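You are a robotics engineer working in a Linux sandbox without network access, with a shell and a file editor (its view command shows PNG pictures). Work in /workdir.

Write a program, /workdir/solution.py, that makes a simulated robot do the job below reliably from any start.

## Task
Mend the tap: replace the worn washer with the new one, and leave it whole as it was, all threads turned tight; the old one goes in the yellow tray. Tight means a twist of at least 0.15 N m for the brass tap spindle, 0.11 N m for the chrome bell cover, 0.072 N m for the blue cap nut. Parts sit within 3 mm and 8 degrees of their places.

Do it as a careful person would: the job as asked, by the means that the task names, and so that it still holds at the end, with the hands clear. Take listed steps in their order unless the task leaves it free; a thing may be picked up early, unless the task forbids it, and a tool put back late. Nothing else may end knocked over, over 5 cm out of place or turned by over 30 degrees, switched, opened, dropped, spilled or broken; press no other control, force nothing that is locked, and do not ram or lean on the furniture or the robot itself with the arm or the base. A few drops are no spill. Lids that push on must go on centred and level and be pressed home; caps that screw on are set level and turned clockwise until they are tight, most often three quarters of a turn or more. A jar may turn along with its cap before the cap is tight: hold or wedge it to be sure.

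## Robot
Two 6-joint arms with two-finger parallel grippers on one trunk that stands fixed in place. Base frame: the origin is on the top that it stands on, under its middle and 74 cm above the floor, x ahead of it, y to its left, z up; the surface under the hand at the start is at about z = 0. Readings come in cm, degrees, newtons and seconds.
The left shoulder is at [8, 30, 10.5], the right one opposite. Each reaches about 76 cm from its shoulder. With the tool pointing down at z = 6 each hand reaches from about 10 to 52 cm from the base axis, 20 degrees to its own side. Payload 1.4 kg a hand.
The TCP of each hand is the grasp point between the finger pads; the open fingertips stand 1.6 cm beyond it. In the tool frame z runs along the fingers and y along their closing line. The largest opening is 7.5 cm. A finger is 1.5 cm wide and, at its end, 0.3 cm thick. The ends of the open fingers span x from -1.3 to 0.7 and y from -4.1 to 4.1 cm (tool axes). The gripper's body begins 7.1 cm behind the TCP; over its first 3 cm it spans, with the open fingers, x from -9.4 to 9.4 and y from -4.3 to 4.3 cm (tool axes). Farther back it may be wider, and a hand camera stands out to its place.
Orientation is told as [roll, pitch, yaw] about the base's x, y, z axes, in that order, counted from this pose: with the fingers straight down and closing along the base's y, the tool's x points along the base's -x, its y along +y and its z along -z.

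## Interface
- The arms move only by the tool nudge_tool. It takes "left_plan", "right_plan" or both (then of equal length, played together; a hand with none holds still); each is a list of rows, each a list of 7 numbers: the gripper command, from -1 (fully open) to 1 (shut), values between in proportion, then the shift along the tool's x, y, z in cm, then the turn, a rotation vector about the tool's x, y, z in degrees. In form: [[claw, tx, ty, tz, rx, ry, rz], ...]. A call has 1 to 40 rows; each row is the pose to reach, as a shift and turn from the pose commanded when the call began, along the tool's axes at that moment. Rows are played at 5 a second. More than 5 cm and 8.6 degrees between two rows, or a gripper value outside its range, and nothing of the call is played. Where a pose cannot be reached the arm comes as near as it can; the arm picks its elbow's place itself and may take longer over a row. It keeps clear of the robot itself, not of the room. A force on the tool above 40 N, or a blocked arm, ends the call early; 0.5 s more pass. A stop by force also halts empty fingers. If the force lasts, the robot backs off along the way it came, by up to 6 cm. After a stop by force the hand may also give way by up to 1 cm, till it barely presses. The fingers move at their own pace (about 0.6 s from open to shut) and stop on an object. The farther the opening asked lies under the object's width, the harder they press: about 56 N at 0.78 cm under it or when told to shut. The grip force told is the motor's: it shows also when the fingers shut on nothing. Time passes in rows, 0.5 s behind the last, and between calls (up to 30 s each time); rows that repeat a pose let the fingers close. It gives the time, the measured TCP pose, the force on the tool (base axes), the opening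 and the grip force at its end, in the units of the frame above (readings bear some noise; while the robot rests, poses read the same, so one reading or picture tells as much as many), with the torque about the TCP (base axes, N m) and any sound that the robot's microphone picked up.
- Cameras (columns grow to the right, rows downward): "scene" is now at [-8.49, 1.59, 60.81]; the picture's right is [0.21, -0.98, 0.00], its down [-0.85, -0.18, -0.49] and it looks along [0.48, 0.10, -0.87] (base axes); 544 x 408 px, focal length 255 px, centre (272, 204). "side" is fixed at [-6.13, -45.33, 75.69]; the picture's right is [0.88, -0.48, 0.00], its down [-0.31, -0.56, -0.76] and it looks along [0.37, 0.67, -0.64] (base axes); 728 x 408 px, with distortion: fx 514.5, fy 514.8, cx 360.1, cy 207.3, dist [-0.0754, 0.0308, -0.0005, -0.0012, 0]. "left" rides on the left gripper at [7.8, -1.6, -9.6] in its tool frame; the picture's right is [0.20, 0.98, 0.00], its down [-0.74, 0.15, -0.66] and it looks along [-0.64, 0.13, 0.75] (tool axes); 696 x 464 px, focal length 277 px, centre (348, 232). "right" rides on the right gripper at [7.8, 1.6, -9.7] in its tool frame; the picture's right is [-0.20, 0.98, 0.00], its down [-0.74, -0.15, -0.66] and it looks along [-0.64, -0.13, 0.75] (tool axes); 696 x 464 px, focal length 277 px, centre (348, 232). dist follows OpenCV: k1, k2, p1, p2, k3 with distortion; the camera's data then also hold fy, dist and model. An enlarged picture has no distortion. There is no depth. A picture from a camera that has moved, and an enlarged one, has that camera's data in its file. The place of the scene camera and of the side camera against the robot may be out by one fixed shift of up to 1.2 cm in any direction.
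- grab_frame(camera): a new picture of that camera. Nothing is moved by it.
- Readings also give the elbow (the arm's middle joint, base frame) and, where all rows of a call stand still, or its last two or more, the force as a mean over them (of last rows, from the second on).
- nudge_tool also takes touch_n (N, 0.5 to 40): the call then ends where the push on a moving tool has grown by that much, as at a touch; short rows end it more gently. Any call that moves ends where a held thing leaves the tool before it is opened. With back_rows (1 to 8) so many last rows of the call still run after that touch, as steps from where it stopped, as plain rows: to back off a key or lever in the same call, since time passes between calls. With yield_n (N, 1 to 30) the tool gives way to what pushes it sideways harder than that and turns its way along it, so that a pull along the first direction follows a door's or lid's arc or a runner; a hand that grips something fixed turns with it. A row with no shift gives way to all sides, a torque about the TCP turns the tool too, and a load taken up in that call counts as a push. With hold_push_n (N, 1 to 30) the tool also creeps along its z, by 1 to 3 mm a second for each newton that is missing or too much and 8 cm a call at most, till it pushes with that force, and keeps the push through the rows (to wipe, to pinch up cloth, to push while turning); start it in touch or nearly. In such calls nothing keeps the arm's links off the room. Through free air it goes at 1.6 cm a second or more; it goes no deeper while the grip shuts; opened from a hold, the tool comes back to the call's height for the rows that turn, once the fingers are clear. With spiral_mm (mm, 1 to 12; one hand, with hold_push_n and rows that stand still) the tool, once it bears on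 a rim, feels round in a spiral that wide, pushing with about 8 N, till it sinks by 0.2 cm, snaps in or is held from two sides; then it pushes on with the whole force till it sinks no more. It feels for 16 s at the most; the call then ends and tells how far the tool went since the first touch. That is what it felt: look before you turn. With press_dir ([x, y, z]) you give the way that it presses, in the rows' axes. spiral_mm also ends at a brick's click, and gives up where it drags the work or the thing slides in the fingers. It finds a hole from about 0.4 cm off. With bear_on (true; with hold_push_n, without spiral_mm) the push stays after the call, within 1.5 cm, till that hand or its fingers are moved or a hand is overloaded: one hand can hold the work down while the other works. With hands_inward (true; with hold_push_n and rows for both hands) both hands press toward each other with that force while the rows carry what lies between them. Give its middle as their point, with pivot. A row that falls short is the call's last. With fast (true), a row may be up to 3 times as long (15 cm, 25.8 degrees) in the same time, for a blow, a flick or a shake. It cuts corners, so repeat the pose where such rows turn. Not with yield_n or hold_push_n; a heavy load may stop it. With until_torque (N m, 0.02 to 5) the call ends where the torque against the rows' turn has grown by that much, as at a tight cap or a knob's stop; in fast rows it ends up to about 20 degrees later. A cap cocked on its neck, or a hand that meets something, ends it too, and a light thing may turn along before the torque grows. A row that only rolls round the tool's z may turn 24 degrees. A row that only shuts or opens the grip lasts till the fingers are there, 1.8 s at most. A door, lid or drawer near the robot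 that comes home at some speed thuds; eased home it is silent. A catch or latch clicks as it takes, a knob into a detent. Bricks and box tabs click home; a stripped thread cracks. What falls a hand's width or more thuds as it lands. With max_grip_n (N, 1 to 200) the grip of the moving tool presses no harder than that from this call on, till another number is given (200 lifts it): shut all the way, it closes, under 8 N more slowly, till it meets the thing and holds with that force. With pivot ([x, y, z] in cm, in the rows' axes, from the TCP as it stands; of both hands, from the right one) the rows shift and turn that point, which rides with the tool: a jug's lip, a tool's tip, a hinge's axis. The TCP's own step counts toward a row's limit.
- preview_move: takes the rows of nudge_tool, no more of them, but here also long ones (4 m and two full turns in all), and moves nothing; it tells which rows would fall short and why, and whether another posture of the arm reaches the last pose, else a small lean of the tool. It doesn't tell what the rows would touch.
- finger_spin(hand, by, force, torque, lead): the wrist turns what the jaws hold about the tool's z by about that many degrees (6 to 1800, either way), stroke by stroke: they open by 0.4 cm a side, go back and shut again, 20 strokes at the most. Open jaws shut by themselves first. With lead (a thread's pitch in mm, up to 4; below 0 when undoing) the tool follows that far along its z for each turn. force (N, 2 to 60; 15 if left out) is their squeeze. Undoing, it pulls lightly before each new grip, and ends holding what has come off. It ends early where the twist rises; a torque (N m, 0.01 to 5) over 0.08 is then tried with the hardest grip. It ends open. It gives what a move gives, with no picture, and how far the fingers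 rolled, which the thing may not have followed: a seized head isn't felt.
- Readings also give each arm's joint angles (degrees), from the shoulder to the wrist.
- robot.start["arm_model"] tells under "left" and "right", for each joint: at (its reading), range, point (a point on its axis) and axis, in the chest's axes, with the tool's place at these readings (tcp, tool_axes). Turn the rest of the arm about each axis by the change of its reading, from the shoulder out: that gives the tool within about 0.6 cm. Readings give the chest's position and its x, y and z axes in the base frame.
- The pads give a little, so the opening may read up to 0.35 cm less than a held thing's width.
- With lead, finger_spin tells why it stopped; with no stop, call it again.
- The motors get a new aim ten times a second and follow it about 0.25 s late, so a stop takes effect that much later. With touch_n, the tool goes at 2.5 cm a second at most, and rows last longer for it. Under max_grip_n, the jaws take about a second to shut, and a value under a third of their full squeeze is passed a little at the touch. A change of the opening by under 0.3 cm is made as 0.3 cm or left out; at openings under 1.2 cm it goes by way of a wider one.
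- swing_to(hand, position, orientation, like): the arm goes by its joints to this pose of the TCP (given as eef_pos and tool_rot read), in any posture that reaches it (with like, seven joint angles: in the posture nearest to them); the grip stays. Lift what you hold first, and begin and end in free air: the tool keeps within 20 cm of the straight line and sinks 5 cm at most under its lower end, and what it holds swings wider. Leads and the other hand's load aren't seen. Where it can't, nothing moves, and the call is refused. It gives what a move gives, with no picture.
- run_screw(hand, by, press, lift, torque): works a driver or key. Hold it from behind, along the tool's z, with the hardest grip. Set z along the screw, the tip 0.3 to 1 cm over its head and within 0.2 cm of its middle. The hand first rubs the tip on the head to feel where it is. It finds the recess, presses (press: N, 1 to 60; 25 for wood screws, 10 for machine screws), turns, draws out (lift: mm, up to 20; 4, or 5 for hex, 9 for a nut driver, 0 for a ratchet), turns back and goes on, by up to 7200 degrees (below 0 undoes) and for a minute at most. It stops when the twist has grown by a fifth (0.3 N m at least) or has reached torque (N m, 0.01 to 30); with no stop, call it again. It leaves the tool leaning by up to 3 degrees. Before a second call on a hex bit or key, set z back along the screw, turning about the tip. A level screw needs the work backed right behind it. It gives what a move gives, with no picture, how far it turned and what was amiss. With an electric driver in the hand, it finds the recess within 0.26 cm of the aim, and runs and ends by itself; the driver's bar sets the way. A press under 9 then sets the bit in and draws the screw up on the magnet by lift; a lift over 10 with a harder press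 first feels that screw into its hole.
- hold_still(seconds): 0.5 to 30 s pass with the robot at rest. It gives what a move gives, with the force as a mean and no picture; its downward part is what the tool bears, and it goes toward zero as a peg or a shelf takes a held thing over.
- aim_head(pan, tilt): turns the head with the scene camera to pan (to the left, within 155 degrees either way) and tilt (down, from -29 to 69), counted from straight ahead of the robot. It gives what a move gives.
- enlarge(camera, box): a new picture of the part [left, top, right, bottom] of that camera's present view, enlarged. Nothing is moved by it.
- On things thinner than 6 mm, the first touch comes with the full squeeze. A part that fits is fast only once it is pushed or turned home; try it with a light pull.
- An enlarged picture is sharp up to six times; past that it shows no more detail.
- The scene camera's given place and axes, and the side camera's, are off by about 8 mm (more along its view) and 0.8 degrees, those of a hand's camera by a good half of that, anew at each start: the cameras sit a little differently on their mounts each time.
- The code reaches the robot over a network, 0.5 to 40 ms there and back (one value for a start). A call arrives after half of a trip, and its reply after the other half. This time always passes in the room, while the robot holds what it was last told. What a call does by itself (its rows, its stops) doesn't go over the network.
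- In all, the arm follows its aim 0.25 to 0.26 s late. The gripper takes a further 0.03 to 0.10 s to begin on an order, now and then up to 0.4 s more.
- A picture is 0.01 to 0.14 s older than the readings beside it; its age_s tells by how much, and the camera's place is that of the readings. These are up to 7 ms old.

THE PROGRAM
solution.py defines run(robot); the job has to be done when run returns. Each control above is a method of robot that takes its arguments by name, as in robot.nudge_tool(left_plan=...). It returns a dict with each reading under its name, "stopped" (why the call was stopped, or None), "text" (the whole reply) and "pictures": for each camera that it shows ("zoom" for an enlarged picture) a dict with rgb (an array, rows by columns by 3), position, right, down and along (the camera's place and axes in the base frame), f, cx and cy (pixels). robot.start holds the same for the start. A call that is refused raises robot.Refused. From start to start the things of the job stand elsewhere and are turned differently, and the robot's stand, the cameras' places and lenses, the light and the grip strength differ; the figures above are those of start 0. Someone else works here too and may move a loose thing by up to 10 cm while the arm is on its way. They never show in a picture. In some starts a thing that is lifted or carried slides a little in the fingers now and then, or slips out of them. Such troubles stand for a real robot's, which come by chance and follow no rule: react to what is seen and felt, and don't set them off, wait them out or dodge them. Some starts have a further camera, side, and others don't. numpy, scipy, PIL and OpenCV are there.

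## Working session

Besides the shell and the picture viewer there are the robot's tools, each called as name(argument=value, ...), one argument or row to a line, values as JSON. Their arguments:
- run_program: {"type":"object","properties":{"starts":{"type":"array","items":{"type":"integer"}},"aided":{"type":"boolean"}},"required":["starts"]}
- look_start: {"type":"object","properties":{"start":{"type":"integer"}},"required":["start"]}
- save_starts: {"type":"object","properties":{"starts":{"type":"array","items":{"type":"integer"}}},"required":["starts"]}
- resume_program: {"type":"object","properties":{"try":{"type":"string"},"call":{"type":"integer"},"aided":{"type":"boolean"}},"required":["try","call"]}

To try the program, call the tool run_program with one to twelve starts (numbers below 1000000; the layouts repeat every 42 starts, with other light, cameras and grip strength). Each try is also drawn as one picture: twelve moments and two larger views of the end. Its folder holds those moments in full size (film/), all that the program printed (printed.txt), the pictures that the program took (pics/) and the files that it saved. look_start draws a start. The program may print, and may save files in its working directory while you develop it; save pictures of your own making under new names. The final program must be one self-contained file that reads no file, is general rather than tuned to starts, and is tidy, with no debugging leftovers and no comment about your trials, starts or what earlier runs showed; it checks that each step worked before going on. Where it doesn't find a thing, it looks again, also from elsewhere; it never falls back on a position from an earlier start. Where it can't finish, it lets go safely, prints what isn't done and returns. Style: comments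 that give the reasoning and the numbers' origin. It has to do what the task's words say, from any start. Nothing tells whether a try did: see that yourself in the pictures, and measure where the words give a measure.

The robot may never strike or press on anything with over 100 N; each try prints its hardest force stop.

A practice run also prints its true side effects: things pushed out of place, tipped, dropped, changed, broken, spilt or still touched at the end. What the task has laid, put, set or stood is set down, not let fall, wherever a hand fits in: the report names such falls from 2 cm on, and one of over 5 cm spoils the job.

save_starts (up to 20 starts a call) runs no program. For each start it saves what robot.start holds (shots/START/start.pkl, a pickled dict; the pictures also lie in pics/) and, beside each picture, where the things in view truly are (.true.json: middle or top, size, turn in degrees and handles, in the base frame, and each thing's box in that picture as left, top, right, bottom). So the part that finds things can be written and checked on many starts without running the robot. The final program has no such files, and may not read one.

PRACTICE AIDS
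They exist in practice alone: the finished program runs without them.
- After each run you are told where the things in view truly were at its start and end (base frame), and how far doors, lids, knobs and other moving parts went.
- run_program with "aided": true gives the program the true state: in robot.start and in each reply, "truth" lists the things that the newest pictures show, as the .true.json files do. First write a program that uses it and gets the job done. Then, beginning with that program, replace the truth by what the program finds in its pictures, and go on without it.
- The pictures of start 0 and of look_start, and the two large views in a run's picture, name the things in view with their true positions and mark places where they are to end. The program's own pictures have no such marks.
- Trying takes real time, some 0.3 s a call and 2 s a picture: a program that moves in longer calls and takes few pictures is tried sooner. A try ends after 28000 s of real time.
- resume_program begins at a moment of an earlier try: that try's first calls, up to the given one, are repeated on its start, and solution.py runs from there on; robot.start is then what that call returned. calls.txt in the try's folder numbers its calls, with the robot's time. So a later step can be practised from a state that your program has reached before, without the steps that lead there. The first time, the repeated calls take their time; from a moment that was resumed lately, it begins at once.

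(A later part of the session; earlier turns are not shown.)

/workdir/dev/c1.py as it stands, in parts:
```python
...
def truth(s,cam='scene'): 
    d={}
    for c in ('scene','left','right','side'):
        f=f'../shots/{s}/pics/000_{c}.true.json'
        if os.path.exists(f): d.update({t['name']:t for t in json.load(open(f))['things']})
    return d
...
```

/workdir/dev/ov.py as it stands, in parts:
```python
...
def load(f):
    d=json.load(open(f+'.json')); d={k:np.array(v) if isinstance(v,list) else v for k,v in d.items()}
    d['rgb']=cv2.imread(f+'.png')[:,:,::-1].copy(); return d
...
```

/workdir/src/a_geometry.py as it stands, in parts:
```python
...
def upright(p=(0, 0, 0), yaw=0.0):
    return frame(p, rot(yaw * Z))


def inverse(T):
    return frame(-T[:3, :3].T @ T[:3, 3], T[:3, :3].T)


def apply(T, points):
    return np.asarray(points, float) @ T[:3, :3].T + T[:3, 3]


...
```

```bash
cd /workdir; cat dev/r1.py dev/r2.py dev/r7.py dev/r8.py dev/c1.py dev/show.py dev/base.py dev/ov.py; ls runs | tail -30
```

```text
def run(robot):
    job = Job(robot); NOW[0] = job.arm; learn(robot.start); arm = job.arm
    AXIS[0] = np.array([*T_('cap')['centre'][:2], 0])
    job.tap = upright(AXIS[0], T_('tap')['yaw'])
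    try:
        job.survey()
        for n in ('tray', 'new'): print(T_(n))
        off = job.tap[:3, 3] - AXIS[0]
        tray = upright([*T_('tray')['centre'][:2], 0.5], T_('tray')['yaw'])
        job.new.pose = upright([*T_('new')['centre'][:2], 0.5]) ; print('washer in tray', apply(inverse(tray), job.new.pose[:3, 3]))
        spots = dict(cap=[-6.5, -8.5], handle=[-1, -2.5], bell=[6, 2.5], spindle=[1, 8])
        w = apply(inverse(tray), job.new.pose[:3, 3])
        for part in (job.cap, job.handle, job.bell, job.spindle):
            job.take_off(part); mark(job, 'off ' + part.name)
            job.set_down(apply(tray, [*spots[part.name], 0])); check(job, part)
        mark(job, 'bare')
        job.take_off(job.worn)
        job.set_down(np.array([*T_('yellow')['centre'][:2], 0.4]) + off); check(job, job.worn)
        job.pick_up(job.new); mark(job, 'new')
        job.hover(job.new, 7.6); mark(job, 'hover new')
        arm.move(shifted(arm.aim(), -2.4 * Z), step=0.4); note('in', gap(arm.pose(), arm.aim())); check(job, job.new)
        arm.grip(2.6); job.held = None; job.new.on_tap = frame([0, 0, 5.55]); arm.move(shifted(arm.aim(), 4 * Z)); check(job, job.new)
        job.pick_up(job.spindle); mark(job, 'spindle')
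        job.hover(job.spindle, 9.5); mark(job, 'hover spindle')
    except GiveUp as e:
        note('GAVE UP', e)
    finally:
        dump()
def run(robot):
    job = restore(robot); arm = job.arm
    try:
        part = job.new
        job.hold = job.hold @ frame([0,0,2.65], rot([0,0,0])) @ frame([0,0,-2.65])
        b = arm.bearing(job.tap[:3, 3]); Rb = rot([0, 0, b])
        about = upright(apply(arm.pose(), PAD), b)
        P = arm.pose() @ job.hold
        job.hold = inverse(arm.pose()) @ about @ frame(R=rot([0, -3, 0])) @ inverse(about) @ P
        job.hover(part, 7.6)
        for push in (0.3, 0.55):
          for dx, dy in [(.15, 0), (.3, 0), (-.35, 0), (0, .2), (0, .35), (0, -.2), (0, -.35), (.2, .2)]:
            goal = job.carrying(apply(job.tap, [0, 0, 7.35]) + Rb @ [dx, dy, 0], b)
            arm.move(shifted(goal, 0.4 * Z)); arm.settle(goal)
            job.see_held(job.see_tap(8.0)); before = bottom(job)
            low = shifted(arm.aim(), -(0.25 + push) * Z)
            arm.move(low, step=0.3); zs = [bottom(job)[2]]
            for r in (0.2, 0.35, 0.5, 0.6):
                a = np.radians(np.arange(8) * 60)
                arm.play([shifted(low, [r * np.cos(t), r * np.sin(t), 0]) for t in a] + [low])
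                zs.append(bottom(job)[2])
                if zs[-1] < 6.9: break
            arm.move(shifted(low, -0.5 * Z))
            note('TRY', push, dx, dy, before, np.array(zs), bottom(job), tilt_of(arm.pose() @ job.hold))
            arm.move(shifted(arm.aim(), 1.5 * Z))
        check(job, part)
    except GiveUp as e:
        note('GAVE UP', e)
    finally:
        dump()
def run(robot):
    job = restore(robot); arm = job.arm
    try:
        b = arm.bearing(job.tap[:3, 3]); part = job.cap
        axes = rot([0, 0, b])
        job.hover(part, 14.4, b + 40)
        for out, side in [(0, 0), (.15, 0), (-.15, 0), (.3, 0), (-.3, 0), (0, .15), (0, -.15), (0, .3), (0, -.3), (0, 0)]:
            aside = axes @ [out, side, 0]
            goal = lambda: job.carrying(apply(job.tap, [0, 0, 14.35]) + aside, b + 40)
            arm.settle(goal()); job.see_held(job.see_tap(14.3, 2.5)); arm.settle(goal())
            before = bottom(job)
            arm.move(shifted(arm.aim(), -1.0 * Z), step=0.3); down = bottom(job); check(job, part)
            centre = apply(arm.aim() @ job.hold, [0, 0, part.grip])
            rows = job.arc(centre, arm.aim(), -100, 0, 8)
            arm.play(rows + rows[-1:]); turned = bottom(job); check(job, part)
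            z = arm.pose()[2, 3]
            arm.move(shifted(rows[-1], (z - rows[-1][2, 3] + 0.7) * Z))
            pull = arm.pose()[2, 3] - z
            note('TRY', out, side, before, down, turned, 'pull', pull, arm.width()); check(job, part)
            mark(job, f'cap {out} {side}')
            rows = job.arc(apply(arm.aim() @ job.hold, [0, 0, part.grip]), arm.aim(), 122, 0, 8)
            arm.play(rows + rows[-1:])
            note('TRY', '   back', arm.pose()[2, 3] - z, arm.reply['left_moment'])
            if arm.pose()[2, 3] - z < 0.3: return
            arm.move(shifted(arm.aim(), 0.5 * Z))
    except GiveUp as e:
        note('GAVE UP', e)
    finally:
        dump()
PROBE = True
def probe(job, part, centre, yaw):
    arm = job.arm
    arm.grip(part.opening - 0.4)
    rows = job.arc(centre, arm.aim(), STROKE, 0, 8)
    arm.play(rows + rows[-1:])
    arm.grip(0.0, max_grip_n=200)
    w = arm.width(); first = None; peak = 0
    for T in job.arc(centre, arm.aim(), -STROKE, 0, 2.5):
        s = arm.play([T, T])
        learn(job.robot.grab_frame(camera='left')); COUNT[0] += 1
        true = T_(part.name)['yaw']; first = true if first is None else first
        other = {k: v for k, v in arm.reply.items() if 'sound' in k or 'heard' in k}
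        m = arm.reply['left_moment'][2]; peak = max(peak, m)
        note('probe', part.name, 'hand', round(yaw_of(arm.pose()) - yaw - 120, 1), 'lag', gap(arm.pose(), arm.aim())[5], 'M', m, 'w', arm.width(), arm.reply['left_grasp_force'], 'true', wrap(true - first), T_('tap')['yaw'], other, 'CRACK' if 'crack' in arm.reply['text'] else '')
        if s or 'crack' in arm.reply['text'] or abs(arm.width() - w) > 0.15 or m > 1.3: break
    note('OUT', part.name, 'peak', peak, 'turned', wrap(true - first), 'crack' in arm.reply['text'])
    print(arm.reply['text'][-200:] if 'crack' in arm.reply['text'] else '')
    arm.grip(part.opening - 0.4)
    n = 12
    arm.move(hand_at(centre, yaw + 60, job.lean), hand_at(centre, yaw, job.lean), turn=3)
    job.close_on(part)
def run(robot):
    job = Job(robot); NOW[0] = job.arm; learn(robot.start); arm = job.arm
    AXIS[0] = np.array([*T_('cap')['centre'][:2], 0])
    job.tap = upright(AXIS[0], T_('tap')['yaw'])
    try:
        job.survey()
        tray = upright([*T_('tray')['centre'][:2], 0.5], T_('tray')['yaw'])
        spots = dict(cap=[-6.5, -8.5], handle=[-1, -2.5], bell=[6, 2.5], spindle=[1, 8])
        for part in (job.cap, job.handle, job.bell, job.spindle):
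            job.take_off(part); mark(job, 'off ' + part.name)
            job.set_down(apply(tray, [*spots[part.name], 0])); check(job, part)
    except GiveUp as e:
        note('GAVE UP', e)
    finally:
        dump()
from show import *
import pickle
def truth(s,cam='scene'): 
    d={}
    for c in ('scene','left','right','side'):
        f=f'../shots/{s}/pics/000_{c}.true.json'
        if os.path.exists(f): d.update({t['name']:t for t in json.load(open(f))['things']})
    return d
def chroma(v,P):
    uv=v.project(P); ok=v.holds(uv)&(apply(inverse(v.pose),P)[:,2]>1)
    if ok.sum()<10: return np.full(3,np.nan)
    c=np.log(v.colours(uv[ok][None])[0]+8)
    return np.median(np.c_[c[:,0]-c[:,1],c[:,1]-c[:,2],c[:,1]],0)
if __name__=='__main__':
  R=[]
  for s in range(44):
    st=pickle.load(open(f'../shots/{s}/start.pkl','rb')); t=truth(s)
    g=np.stack(np.meshgrid(np.linspace(-1,1,15),np.linspace(-1,1,15),[0]),-1).reshape(-1,3)
    v=View(st['pictures']['scene']); h=View(st['pictures']['left']); r=View(st['pictures']['right'])
    at=lambda n,z,sc: apply(upright([*t[n]['centre'][:2],z],t[n]['yaw']),g*sc)
    row=[chroma(v,g*[10,20,0]+[20,-5,0]),chroma(v,at('yellow tray',.4,3)),chroma(v,at('tap in its holder',1.3,5.5)),chroma(h,at('grey parts tray',.5,9)),chroma(r,g*[8,8,0]+[40,-30,0])]
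    R.append(row)
  R=np.array(R)
  for k,n in enumerate(('table scene','yellow','green','grey (left)','table right')):
    print(n,np.nanpercentile(R[:,k],[0,10,50,90,100],axis=0).T.round(2).tolist())
  for k,n in ((1,'yellow'),(2,'green')): print(n,'rel',np.nanpercentile(R[:,k]-R[:,0],[0,10,50,90,100],axis=0).T.round(2).tolist())
import sys,pickle,glob,os,json
import numpy as np, cv2
from scipy.optimize import least_squares
from mont import mont
from ov import load
np.set_printoptions(precision=2, suppress=True, linewidth=200)
D=os.path.dirname(os.path.abspath(__file__))
for f in ('p0.py','p1.py','model0.py'): exec(open(f'{D}/{f}').read())
PAR.update(json.load(open(f'{D}/par.json'))); M=build(PAR)
def records(run):
    run=glob.glob(f'{D}/../runs/{run}')[0]
    pics=sorted((f[:-4] for f in glob.glob(run+'/pics/*.png') if not os.path.basename(f).startswith('000')),key=lambda f:int(os.path.basename(f).split('_')[0]))
    L=pickle.load(open(run+'/log.pkl','rb'))['log']
    for r in L: r['files']=[pics[n] if n is not None else None for n,_ in r['views']]; r['names']=[n for n,_ in r['spec']]; r['run']=os.path.basename(run)
    return [r for r in L if None not in r['files'] and None not in r['names']]
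def views(r): return [View(load(f),p) for f,(_,p) in zip(r['files'],r['views'])]
def overlay(r,k=-1,T=None,M=M):
    v=views(r)[k]; T=r['T'] if T is None else T
    s=Samples(v,[(M[n],l) for n,l in r['spec']],T,[(M[n],l) for n,l in r['others'] if n],4)
    if len(s.local)>0: s.match(T,4)
    im=draw(v,[(s,T)] if len(s.local) else [])
    cv2.putText(im,f"{r['run']} t{r['t']:.0f} {r['names'][-1]} q{r['q']:.2f}",(4,18),0,.6,(255,0,255),2); return im
if __name__=='__main__':
    # show.py COLS SCALE run:name[:t0[:t1]] ...
    ims=[]
    for a in sys.argv[3:]:
        run,name,*t=a.split(':'); t=[float(x) for x in t]; t0=t[0] if t else 0; t1=t[1] if len(t)>1 else (t0+1 if t else 1e9)
        rs=[r for r in records(run) if r['names'][0]==name and t0-0.5<=r['t']<=t1]
        rs=[r for r in rs if not any(o is not r and o['files'][0]==r['files'][0] and len(o['files'])>len(r['files']) for o in rs)]
        ims+=[overlay(r) for r in rs]
    mont(ims,int(sys.argv[1]),'/workdir/v/a.png',float(sys.argv[2]))
import numpy as np, cv2, json, pickle, time
from scipy.spatial.transform import Rotation as Rot
from scipy.optimize import least_squares
np.set_printoptions(precision=2, suppress=True, linewidth=160)
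DOWN = np.diag([-1.0, 1.0, -1.0])
def rot(v): return Rot.from_rotvec(np.asarray(v, float), degrees=True).as_matrix()
def rotvec(R): return Rot.from_matrix(R).as_rotvec(degrees=True)
def from_rpy(rpy): return Rot.from_euler('xyz', rpy, degrees=True).as_matrix() @ DOWN
def to_rpy(R): return Rot.from_matrix(R @ DOWN).as_euler('xyz', degrees=True)
def tool_R(yaw, lean): return rot([0,0,yaw]) @ rot([0,-lean,0]) @ DOWN
class Kin:
    def __init__(s, model, chest):
        s.at=np.array(model['at']); s.rng=np.array(model['range']); s.pt=np.array(model['point'])+chest
        s.ax=np.array(model['axis']); s.tcp=np.array(model['tcp'])+chest; s.R=np.array(model['tool_axes']).T
        s.free=[0,1,3,4,5,6]
    def fk(s,q):
        p,R=s.tcp.copy(),s.R.copy()
        for j in s.free[::-1]:
            Q=rot(s.ax[j]/np.linalg.norm(s.ax[j])*(q[j]-s.at[j])); p=Q@(p-s.pt[j])+s.pt[j]; R=Q@R
        return p,R
    def ik(s,p,R,q0=None,margin=0):
        q=np.array(s.at if q0 is None else q0,float)
        lo,hi=s.rng[s.free,0]+margin,s.rng[s.free,1]-margin
        def res(x):
            q[s.free]=x; a,B=s.fk(q); return np.r_[a-p,0.3*rotvec(B@R.T)]
        r=least_squares(res,np.clip(q[s.free],lo+.01,hi-.01),bounds=(lo,hi))
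        q[s.free]=r.x
        return q,np.linalg.norm(r.fun)
from base import *
from mont import mont
def load(f):
    d=json.load(open(f+'.json')); d={k:np.array(v) if isinstance(v,list) else v for k,v in d.items()}
    d['rgb']=cv2.imread(f+'.png')[:,:,::-1].copy(); return d
def proj(d,P):
    X=(np.atleast_2d(P)-d['position'])@np.array([d['right'],d['down'],d['along']]).T
    return X[:,:2]/X[:,2:]*d['f']+[d['cx'],d['cy']]
def poly(im,uv,c=(0,0,255),closed=True):
    cv2.polylines(im,[np.round(uv*16).astype(np.int32)],closed,c,1,cv2.LINE_AA,4)
def circ(r,z): 
    a=np.linspace(0,2*np.pi,60); return np.c_[r*np.cos(a),r*np.sin(a),a*0+z]
if __name__=='__main__':
    ims=[]
    for n in ('005','048','051','054'):
        d=load(f'../runs/005_start7/pics/{n}_left'); im=d['rgb'][:,:,::-1].copy()
        c=np.array([28.8,16.3,0]); R=rot([0,0,-95])
        for r,z in ((1.05,14.3),(2.2,8.6),(2.2,6.2)): poly(im,proj(d,circ(r,z)+c))
        poly(im,proj(d,np.array([[-7,-6.5,1],[7,-6.5,1],[7,6.5,1],[-7,6.5,1]])@R.T+c))
        poly(im,proj(d,np.array([[-6,-5,1.8],[6,-5,1.8],[6,5,1.8],[-6,5,1.8]])@rot([0,0,-104]).T+[36.5,-9.2,0]))
        poly(im,proj(d,np.array([[-11,-13,1.7],[11,-13,1.7],[11,13,1.7],[-11,13,1.7]])@rot([0,0,-83]).T+[37.1,41.5,0]))
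        ims.append(im[:300])
    mont(ims,2,'../v/a.png')
008_start7
009_start7
010_start7
011_start7
012_start1
012_start11
012_start13
012_start16
012_start26
012_start34
012_start4
012_start9
013_start11
013_start13
013_start4
013_start9
014_start4
015_start4
016_start4
017_start4
018_start4
019_start4
020_start4
021_start4
022_start4
023_start4
024_start13
024_start16
024_start26
024_start34
```

```bash
cd /workdir; python3 dev/mont.py 2 1.0 shots/4/pics/000_scene.png shots/4/pics/000_left.png shots/29/pics/000_scene.png shots/29/pics/000_left.png; python3 -c "
import json
for t in json.load(open('shots/4/pics/000_scene.true.json'))['things']: print({k:v for k,v in t.items() if k!='box'})
"; cat dev/mont.py; ls runs/024_start13 runs/024_start13/pics | head -30; head -20 runs/024_start13/calls.txt
```

```text
{'name': 'tap in its holder', 'centre': [36.2, 3.8, 3.6], 'size': [14.0, 13.3, 7.1], 'yaw': -130.0, 'tilt': 0, 'foot_top_z': [0.0, 7.1]}
{'name': 'new washer', 'centre': [26.4, 30.1, 2.2], 'size': [1.9, 1.9, 3.4], 'yaw': -78.0, 'tilt': 0, 'foot_top_z': [0.5, 3.9]}
{'name': 'chrome cross handle', 'centre': [36.3, 3.7, 12.7], 'size': [5.8, 5.8, 1.2], 'yaw': -130.0, 'tilt': 0, 'foot_top_z': [12.1, 13.3]}
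{'name': 'chrome bell cover', 'centre': [36.3, 3.7, 8.6], 'size': [4.4, 4.4, 4.7], 'yaw': -130.0, 'tilt': 0, 'foot_top_z': [6.2, 10.9]}
{'name': 'blue cap nut', 'centre': [36.3, 3.7, 14.2], 'size': [2.1, 2.1, 1.8], 'yaw': -130.0, 'tilt': 0, 'foot_top_z': [13.3, 15.1]}
{'name': 'canilla scrap', 'top': [30.8, -16.0, 0.4], 'size': [11.4, 9.4], 'yaw': -54.0}
{'name': 'grey parts tray', 'centre': [32.2, 36.5, 0.9], 'size': [22.0, 26.0, 1.7], 'yaw': -78.0, 'tilt': 0, 'foot_top_z': [0.0, 1.7]}
{'name': 'yellow tray', 'centre': [30.8, -16.0, 0.9], 'size': [12.0, 10.0, 1.8], 'yaw': -54.0, 'tilt': 0, 'foot_top_z': [0.0, 1.8]}
{'name': 'tap leaflet', 'centre': [58.5, 9.5, 13.3], 'size': [42.0, 19.3, 26.5], 'yaw': -90.0, 'tilt': 0, 'foot_top_z': [0.0, 26.5]}
import sys,cv2,numpy as np
def mont(ims,cols,out,scale=1.0):
    ims=[cv2.imread(i) if isinstance(i,str) else i for i in ims]
    h=max(i.shape[0] for i in ims); w=max(i.shape[1] for i in ims)
    ims=[cv2.copyMakeBorder(i,0,h-i.shape[0],0,w-i.shape[1],cv2.BORDER_CONSTANT) for i in ims]
    while len(ims)%cols: ims.append(np.zeros_like(ims[0]))
    im=np.vstack([np.hstack(ims[i:i+cols]) for i in range(0,len(ims),cols)])
    if scale!=1: im=cv2.resize(im,None,fx=scale,fy=scale,interpolation=cv2.INTER_AREA if scale<1 else cv2.INTER_CUBIC)
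    cv2.imwrite(out,im)
if __name__=='__main__':
    mont(sys.argv[3:],int(sys.argv[1]),'/workdir/v/a.png',float(sys.argv[2]))
runs/024_start13:
calls.txt
film
film.png
log.pkl
out.txt
pics
printed.txt
solution.py

runs/024_start13/pics:
000_left.json
000_left.png
000_right.json
000_right.png
000_scene.json
000_scene.png
000_side.json
000_side.png
003_left.json
003_left.png
004_zoom.json
004_zoom.png
007_left.json
007_left.png
009_left.json
009_left.png
012_left.json
012_left.png
014_left.json
1 1.6 s nudge_tool
2 3.5 s nudge_tool
3 3.5 s grab_frame
4 3.5 s enlarge
5 5.7 s nudge_tool
6 5.7 s grab_frame
7 9.2 s nudge_tool
8 9.3 s grab_frame
9 11.4 s nudge_tool
10 11.4 s grab_frame
11 13.9 s nudge_tool
12 13.9 s grab_frame
13 14.0 s enlarge
14 17.3 s nudge_tool
15 18.3 s nudge_tool
16 19.0 s nudge_tool
17 20.5 s nudge_tool
18 21.6 s nudge_tool
19 25.4 s nudge_tool
20 26.5 s nudge_tool
```

View /workdir/v/a.png

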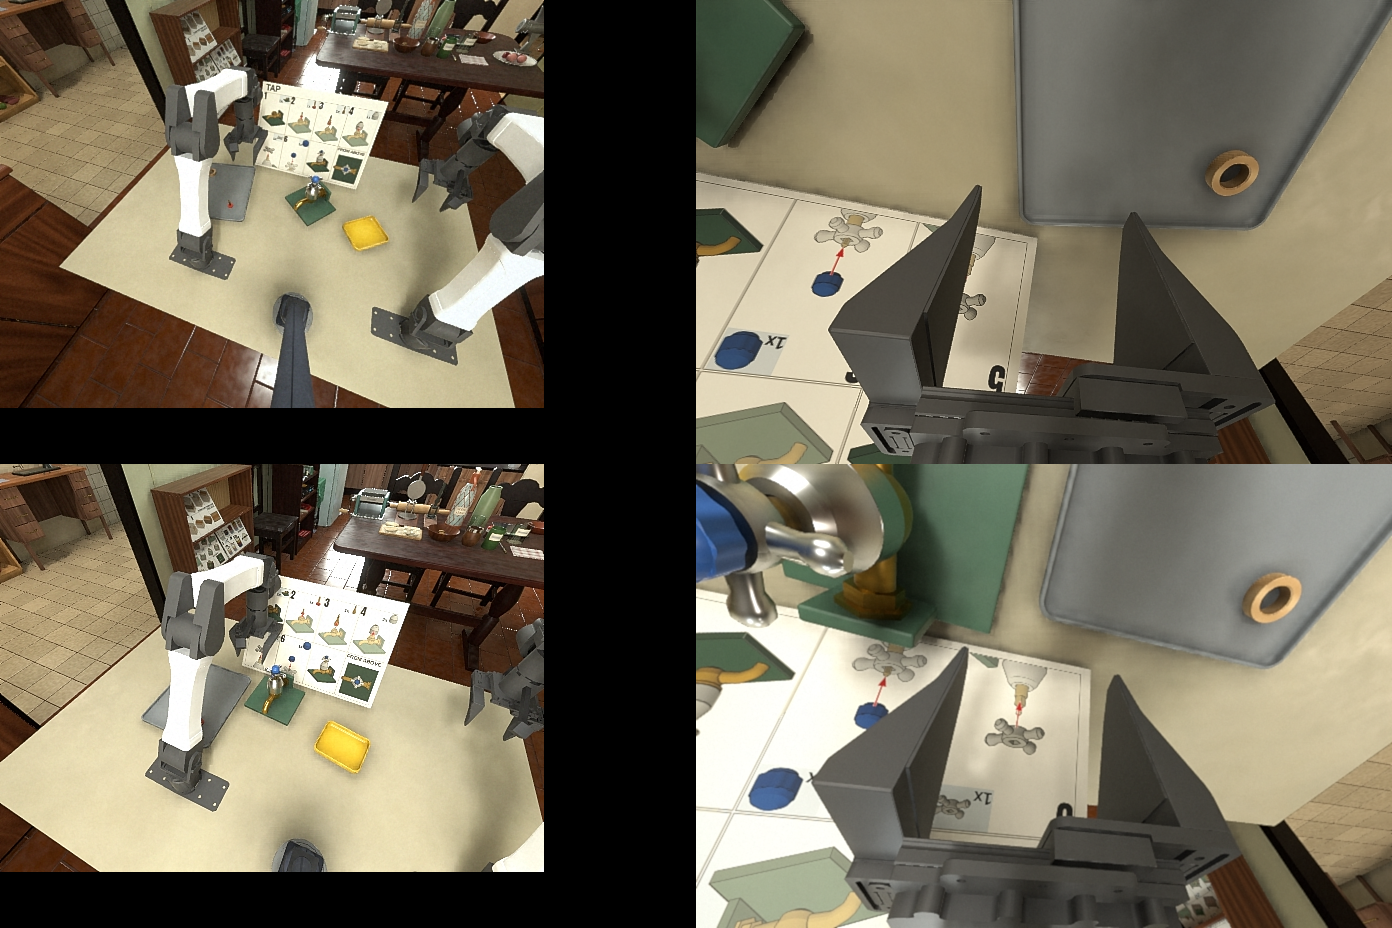

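```bash
cd /workdir; grep -h STOP runs/*/out.txt runs/*/printed.txt | cut -c8-230 | sed 's/[0-9.]\+/N/g' | sort | uniq -c; grep -h "probe" runs/024_start16/out.txt | awk '{print $3,$5,$7,$9,$11,$14}' | head -70 | paste - - ; grep -h "TRY" runs/016_start4/out.txt runs/017_start4/out.txt | cut -c1-170 | head -40
```

```text
     24 STOP stopped in row N (left hand): the held thing left the tool; the commanded pose is now the measured one
      4 STOP stopped in row N (left hand): the torque grew by the amount asked; the commanded pose is now the measured one
      1 opped in row N (left hand): the arm was blocked (hand on the other arm); the commanded pose is now the measured one
      2 opped in row N (left hand): the force on the tool passed its limit at N N (the readings are from after the stop); the commanded pose is now the measured one
cap -1.3 1.1 0.19 1.85 0.0	cap -3.8 1.14 0.14 1.85 -3.0
cap -5.8 1.56 0.1 1.85 -5.0	cap -8.3 1.64 0.14 1.85 -7.0
cap -10.8 1.58 0.16 1.85 -10.0	cap -13.2 1.74 0.2 1.85 -12.0
cap -15.6 1.76 0.18 1.85 -15.0	cap -18.1 1.8 0.21 1.85 -17.0
cap -20.3 2.09 0.25 1.85 -19.0	cap -22.8 2.11 0.23 1.85 -22.0
cap -25.4 2.0 0.27 1.85 -24.0	cap -27.7 2.22 0.28 1.85 -26.0
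cap -30.1 2.31 0.3 1.85 -29.0	cap -32.4 2.53 0.31 1.85 -31.0
cap -35.0 2.35 0.31 1.85 -34.0	cap -37.3 2.57 0.34 1.85 -36.0
cap -39.6 2.77 0.34 1.85 -38.0	cap -42.2 2.66 0.38 1.85 -41.0
cap -44.4 2.99 0.37 1.85 -43.0	cap -46.8 3.08 0.39 1.85 -46.0
cap -49.4 2.98 0.38 1.85 -48.0	cap -51.5 3.41 0.44 1.85 -50.0
cap -53.9 3.51 0.45 1.85 -53.0	cap -56.4 3.51 0.54 1.85 -55.0
cap -58.8 3.59 0.54 1.85 -57.0	cap -61.1 3.79 0.55 1.85 -60.0
cap -63.5 3.89 0.58 1.87 -62.0	cap -65.9 4.0 0.62 1.87 -64.0
cap -68.5 3.9 0.63 1.87 -67.0	cap -70.8 4.11 0.6 1.87 -69.0
cap -73.0 4.42 0.76 1.87 -71.0	cap -75.7 4.15 0.61 1.87 -74.0
cap -78.4 4.04 0.59 1.87 -76.0	cap -80.8 4.15 0.67 1.87 -78.0
cap -83.0 4.38 0.63 1.87 -80.0	cap -85.5 4.39 0.65 1.87 -82.0
cap -87.5 4.9 0.68 1.87 -84.0	cap -90.3 4.59 0.7 1.89 -87.0
cap -92.7 4.7 0.73 1.89 -89.0	cap -95.3 4.62 0.73 1.89 -91.0
cap -98.0 4.41 0.7 1.89 -94.0	cap -100.5 4.4 0.72 1.89 -96.0
cap -103.0 4.42 0.7 1.91 -99.0	cap -104.9 5.01 0.8 1.91 -100.0
cap -108.2 4.2 0.58 1.91 -103.0	cap -110.2 4.7 0.7 1.91 -105.0
cap -113.2 4.22 0.58 1.91 -108.0	cap -115.7 4.21 0.61 1.91 -110.0
 384.4 TRY new 0 0 [ 0.06 -0.02  7.46] [ 0.   -0.06  6.98] lag 0.43
 391.0 TRY new -0.15 0 [-0.17  0.04  7.46] [-0.05  0.01  6.49] lag 0.09
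 392.5 TRY down [-0.07  0.    5.69] [ 0.06 -0.06  0.58 -0.17 -0.18  0.13]
 424.4 TRY spindle 0 0 [0.01 0.02 9.35] [-0.01  0.04  8.35] lag -0.1
 426.1 TRY down [-0.04  0.09  6.95] [ 0.05  0.13  0.45 -0.11 -0.21  0.39]
```

```bash
cd /workdir/dev; cat > /tmp/lf.py <<'E'
import sys; sys.path.insert(0,'/workdir/dev')
from c1 import *
R=[]
for s in range(42):
    t=truth(s); L=t['tap leaflet']; T=upright([*L['centre'][:2],0],L['yaw']); 
    f=lambda n: apply(inverse(T),[*t[n]['centre'][:2],0])[:2]
    tap=np.array(t['blue cap nut']['centre'][:2])
    R.append([*L['centre'][:2],L['yaw'],*L['size'],*f('blue cap nut'),*f('yellow tray'),*f('grey parts tray'),*tap,*t['yellow tray']['centre'][:2]])
R=np.array(R); print(np.percentile(R,[0,50,100],axis=0).round(1))
st=pickle.load(open('../shots/4/start.pkl','rb')); print(st.keys()); print({k:v for k,v in st['pictures']['scene'].items() if k!='rgb'}); print(st['arm_model']['left'])
E
python3 /tmp/lf.py; grep -n "def search" -A3 p1.py; grep -n "def draw" -A14 p1.py
```

```text
[[  52.8   -6.4 -135.    42.    19.3   26.5   -5.4  -42.7   16.   -31.8  -38.2  -27.9   15.8   -3.2   19.3  -22.7]
 [  60.2   14.   -90.    42.    19.3   26.5    3.3  -28.3   24.8  -24.8  -25.9  -25.6   31.8   10.    35.9  -10.5]
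 [  63.5   24.5  -89.    42.    19.3   26.5   11.3  -18.3   31.   -16.8  -20.9  -24.5   41.3   23.2   44.2   -0.6]]
dict_keys(['stopped', 'text', 'time_s', 'left_eef_pos', 'left_tool_rot', 'left_contact_force', 'left_moment', 'left_grip_width', 'left_grasp_force', 'left_joint angles', 'left_elbow', 'right_eef_pos', 'right_tool_rot', 'right_contact_force', 'right_moment', 'right_grip_width', 'right_grasp_force', 'right_joint angles', 'right_elbow', 'chest position', 'chest axes', 'head pan, tilt', 'pictures', 'arm_model'])
{'position': array([-8.05,  2.81, 61.54]), 'right': array([ 0.33, -0.94,  0.  ]), 'down': array([-0.78, -0.28, -0.57]), 'along': array([ 0.53,  0.19, -0.82]), 'f': 207.6, 'cx': 272.0, 'cy': 204.0, 'age_s': 0.038}
{'at': [0.42, 25.16, 0.01, 76.83, 78.51, 89.67, 0.36], 'range': [[-148.0, 173.0], [-88.0, 118.0], [0.0, 0.0], [2.0, 175.0], [-88.0, 88.0], [2.0, 178.0], [-118.0, 118.0]], 'point': [[6.0, 30.0, -4.09], [8.0, 29.98, 0.0], [8.0, 29.98, 0.0], [19.22, 29.9, 23.9], [44.43, 29.71, 24.68], [48.32, 29.69, 17.25], [44.34, 29.7, 13.75]], 'axis': [[0.0, 0.0, -1.0], [0.0074, 1.0, 0.0], [0.0, 0.0, 0.0], [0.0074, 1.0, 0.0], [0.0074, 1.0, 0.0], [0.9999, -0.0074, -0.0085], [0.0085, 0.0058, 0.9999]], 'slides': [False, False, False, False, False, False, False], 'tcp': [39.83, 29.62, 0.69], 'tool_axes': [[-1.0, 0.0011, 0.0085], [0.0011, 1.0, -0.0058], [-0.0085, -0.0058, -0.9999]]}
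220:def search(views, group, T0, about, sigma, others=(), span=70, count=4):
221-    sigma = np.asarray(sigma, float)
222-    samples = Samples(views[0], group, T0, others, 4)
223-    if len(samples.local) < 6: return T0, np.zeros(6), 0.0, []
```

```bash
cd /workdir; grep -c "held thing left" runs/*/out.txt runs/*/printed.txt | grep -v ":0"; for f in $(grep -l "held thing left" runs/*/out.txt runs/*/printed.txt | head -4); do echo == $f; grep -B2 -A1 "held thing left" $f | cut -c1-150 | head -14; done
```

```text
runs/017_start4/out.txt:1
runs/019_start4/out.txt:1
runs/020_start4/out.txt:9
runs/024_start16/out.txt:1
runs/017_start4/printed.txt:1
runs/019_start4/printed.txt:1
runs/020_start4/printed.txt:9
runs/024_start16/printed.txt:1
== runs/017_start4/out.txt
 429.7 STOP stopped in row 8 (left hand): the held thing left the tool; the commanded pose is now the measured one
 429.7    CHECK spindle mine [ 0.67  1.31 10.92] tilt 3.4 yaw 118.1 true [ 0.   0.  10.8] tilt 0 yaw -62.0 holder [36.2, 3.8] -130.0
== runs/019_start4/out.txt
 428.2 TRY [ 0.12  0.07  0.31 -0.07 -0.31 -3.15] 2.44 [-0.07, 0.06, -0.53] [-2.3, 3.3, -0.9] 171.0 [42.5 21.9 83.7 54.8 93.5  9. ]
 429.6 TRY [ 0.39 -0.06  0.34 -0.35 -0.97 -2.26] 2.59 [-0.07, 0.02, -0.35] [-0.2, 0.7, -0.2] 171.0 [42.6 22.4 83.  55.7 97.8 24.4]
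 431.7 STOP stopped in row 2 (left hand): the held thing left the tool; the commanded pose is now the measured one
 431.7 TRY [0. 0. 0. 0. 0. 0.] 0.59 [0.15, -0.1, 0.06] [-0.7, 0.3, -0.4] 160.0 [ 42.1  23.2  81.3  57.4 103.3  41. ]
== runs/020_start4/out.txt
 517.5 step 13 [0.04 0.16 0.17 0.21 0.24 0.24] [0.0, -0.01, 0.03] 3.22 -131.0 10.2 -130.0 
 518.4 step 13 [ 0.06  0.12  0.18  0.32 -0.02  1.28] [0.04, 0.02, 0.13] 3.23 -131.0 10.2 -130.0 
 519.8 STOP stopped in row 2 (left hand): the held thing left the tool; the commanded pose is now the measured one
 519.8 step 13 [0. 0. 0. 0. 0. 0.] [0.03, 0.06, -0.03] 2.46 -133.0 10.2 -130.0 
--
 535.3 step 13 [ 0.43 -0.48  0.26 -1.47 -1.02  1.86] [0.08, -0.11, 0.29] 2.44 168.0 10.2 -130.0 
 536.2 step 13 [ 0.44 -0.59  0.29 -1.68 -1.11  1.69] [0.01, -0.1, 0.25] 2.44 168.0 10.2 -130.0 
 538.2 STOP stopped in row 2 (left hand): the held thing left the tool; the commanded pose is now the measured one
 538.2 step 13 [0. 0. 0. 0. 0. 0.] [-0.09, 0.0, -0.06] 0.62 168.0 10.2 -130.0 
--
 552.7 step 14 [0.04 0.13 0.15 0.19 0.01 0.61] [0.01, -0.03, 0.13] 3.22 168.0 10.2 -130.0 
 553.6 step 14 [0.01 0.12 0.2  0.1  0.16 1.14] [0.07, 0.01, 0.18] 3.23 168.0 10.2 -130.0 
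 555.1 STOP stopped in row 2 (left hand): the held thing left the tool; the commanded pose is now the measured one
 555.1 step 14 [0. 0. 0. 0. 0. 0.] [0.12, 0.06, 0.05] 2.51 168.0 10.2 -130.0 
== runs/024_start16/out.txt
  74.4 OUT cap peak 0.8 turned -110.0 False
  86.5 closed cap 1.87
  88.3 STOP stopped in row 4 (left hand): the held thing left the tool; the commanded pose is now the measured one
  88.3 stroke 0.0 [0. 0. 0. 0. 0. 0.] [0.0, 0.02, 0.02]
```

```bash
cd /workdir; grep -h "probe" runs/024_start16/out.txt | awk '$3!="cap"{print $3,$5,$7,$9,$11,$14}' | head -24 | paste - - -; grep -h "TRY spindle\|TRY bell\|TRY pull" runs/01[89]_start4/out.txt runs/020_start4/out.txt | cut -c1-140 | head -30; tail -30 dev/p1.py | head -0; cat dev/vis.py | grep -n "def draw" -A12
```

```text
(no output)
```

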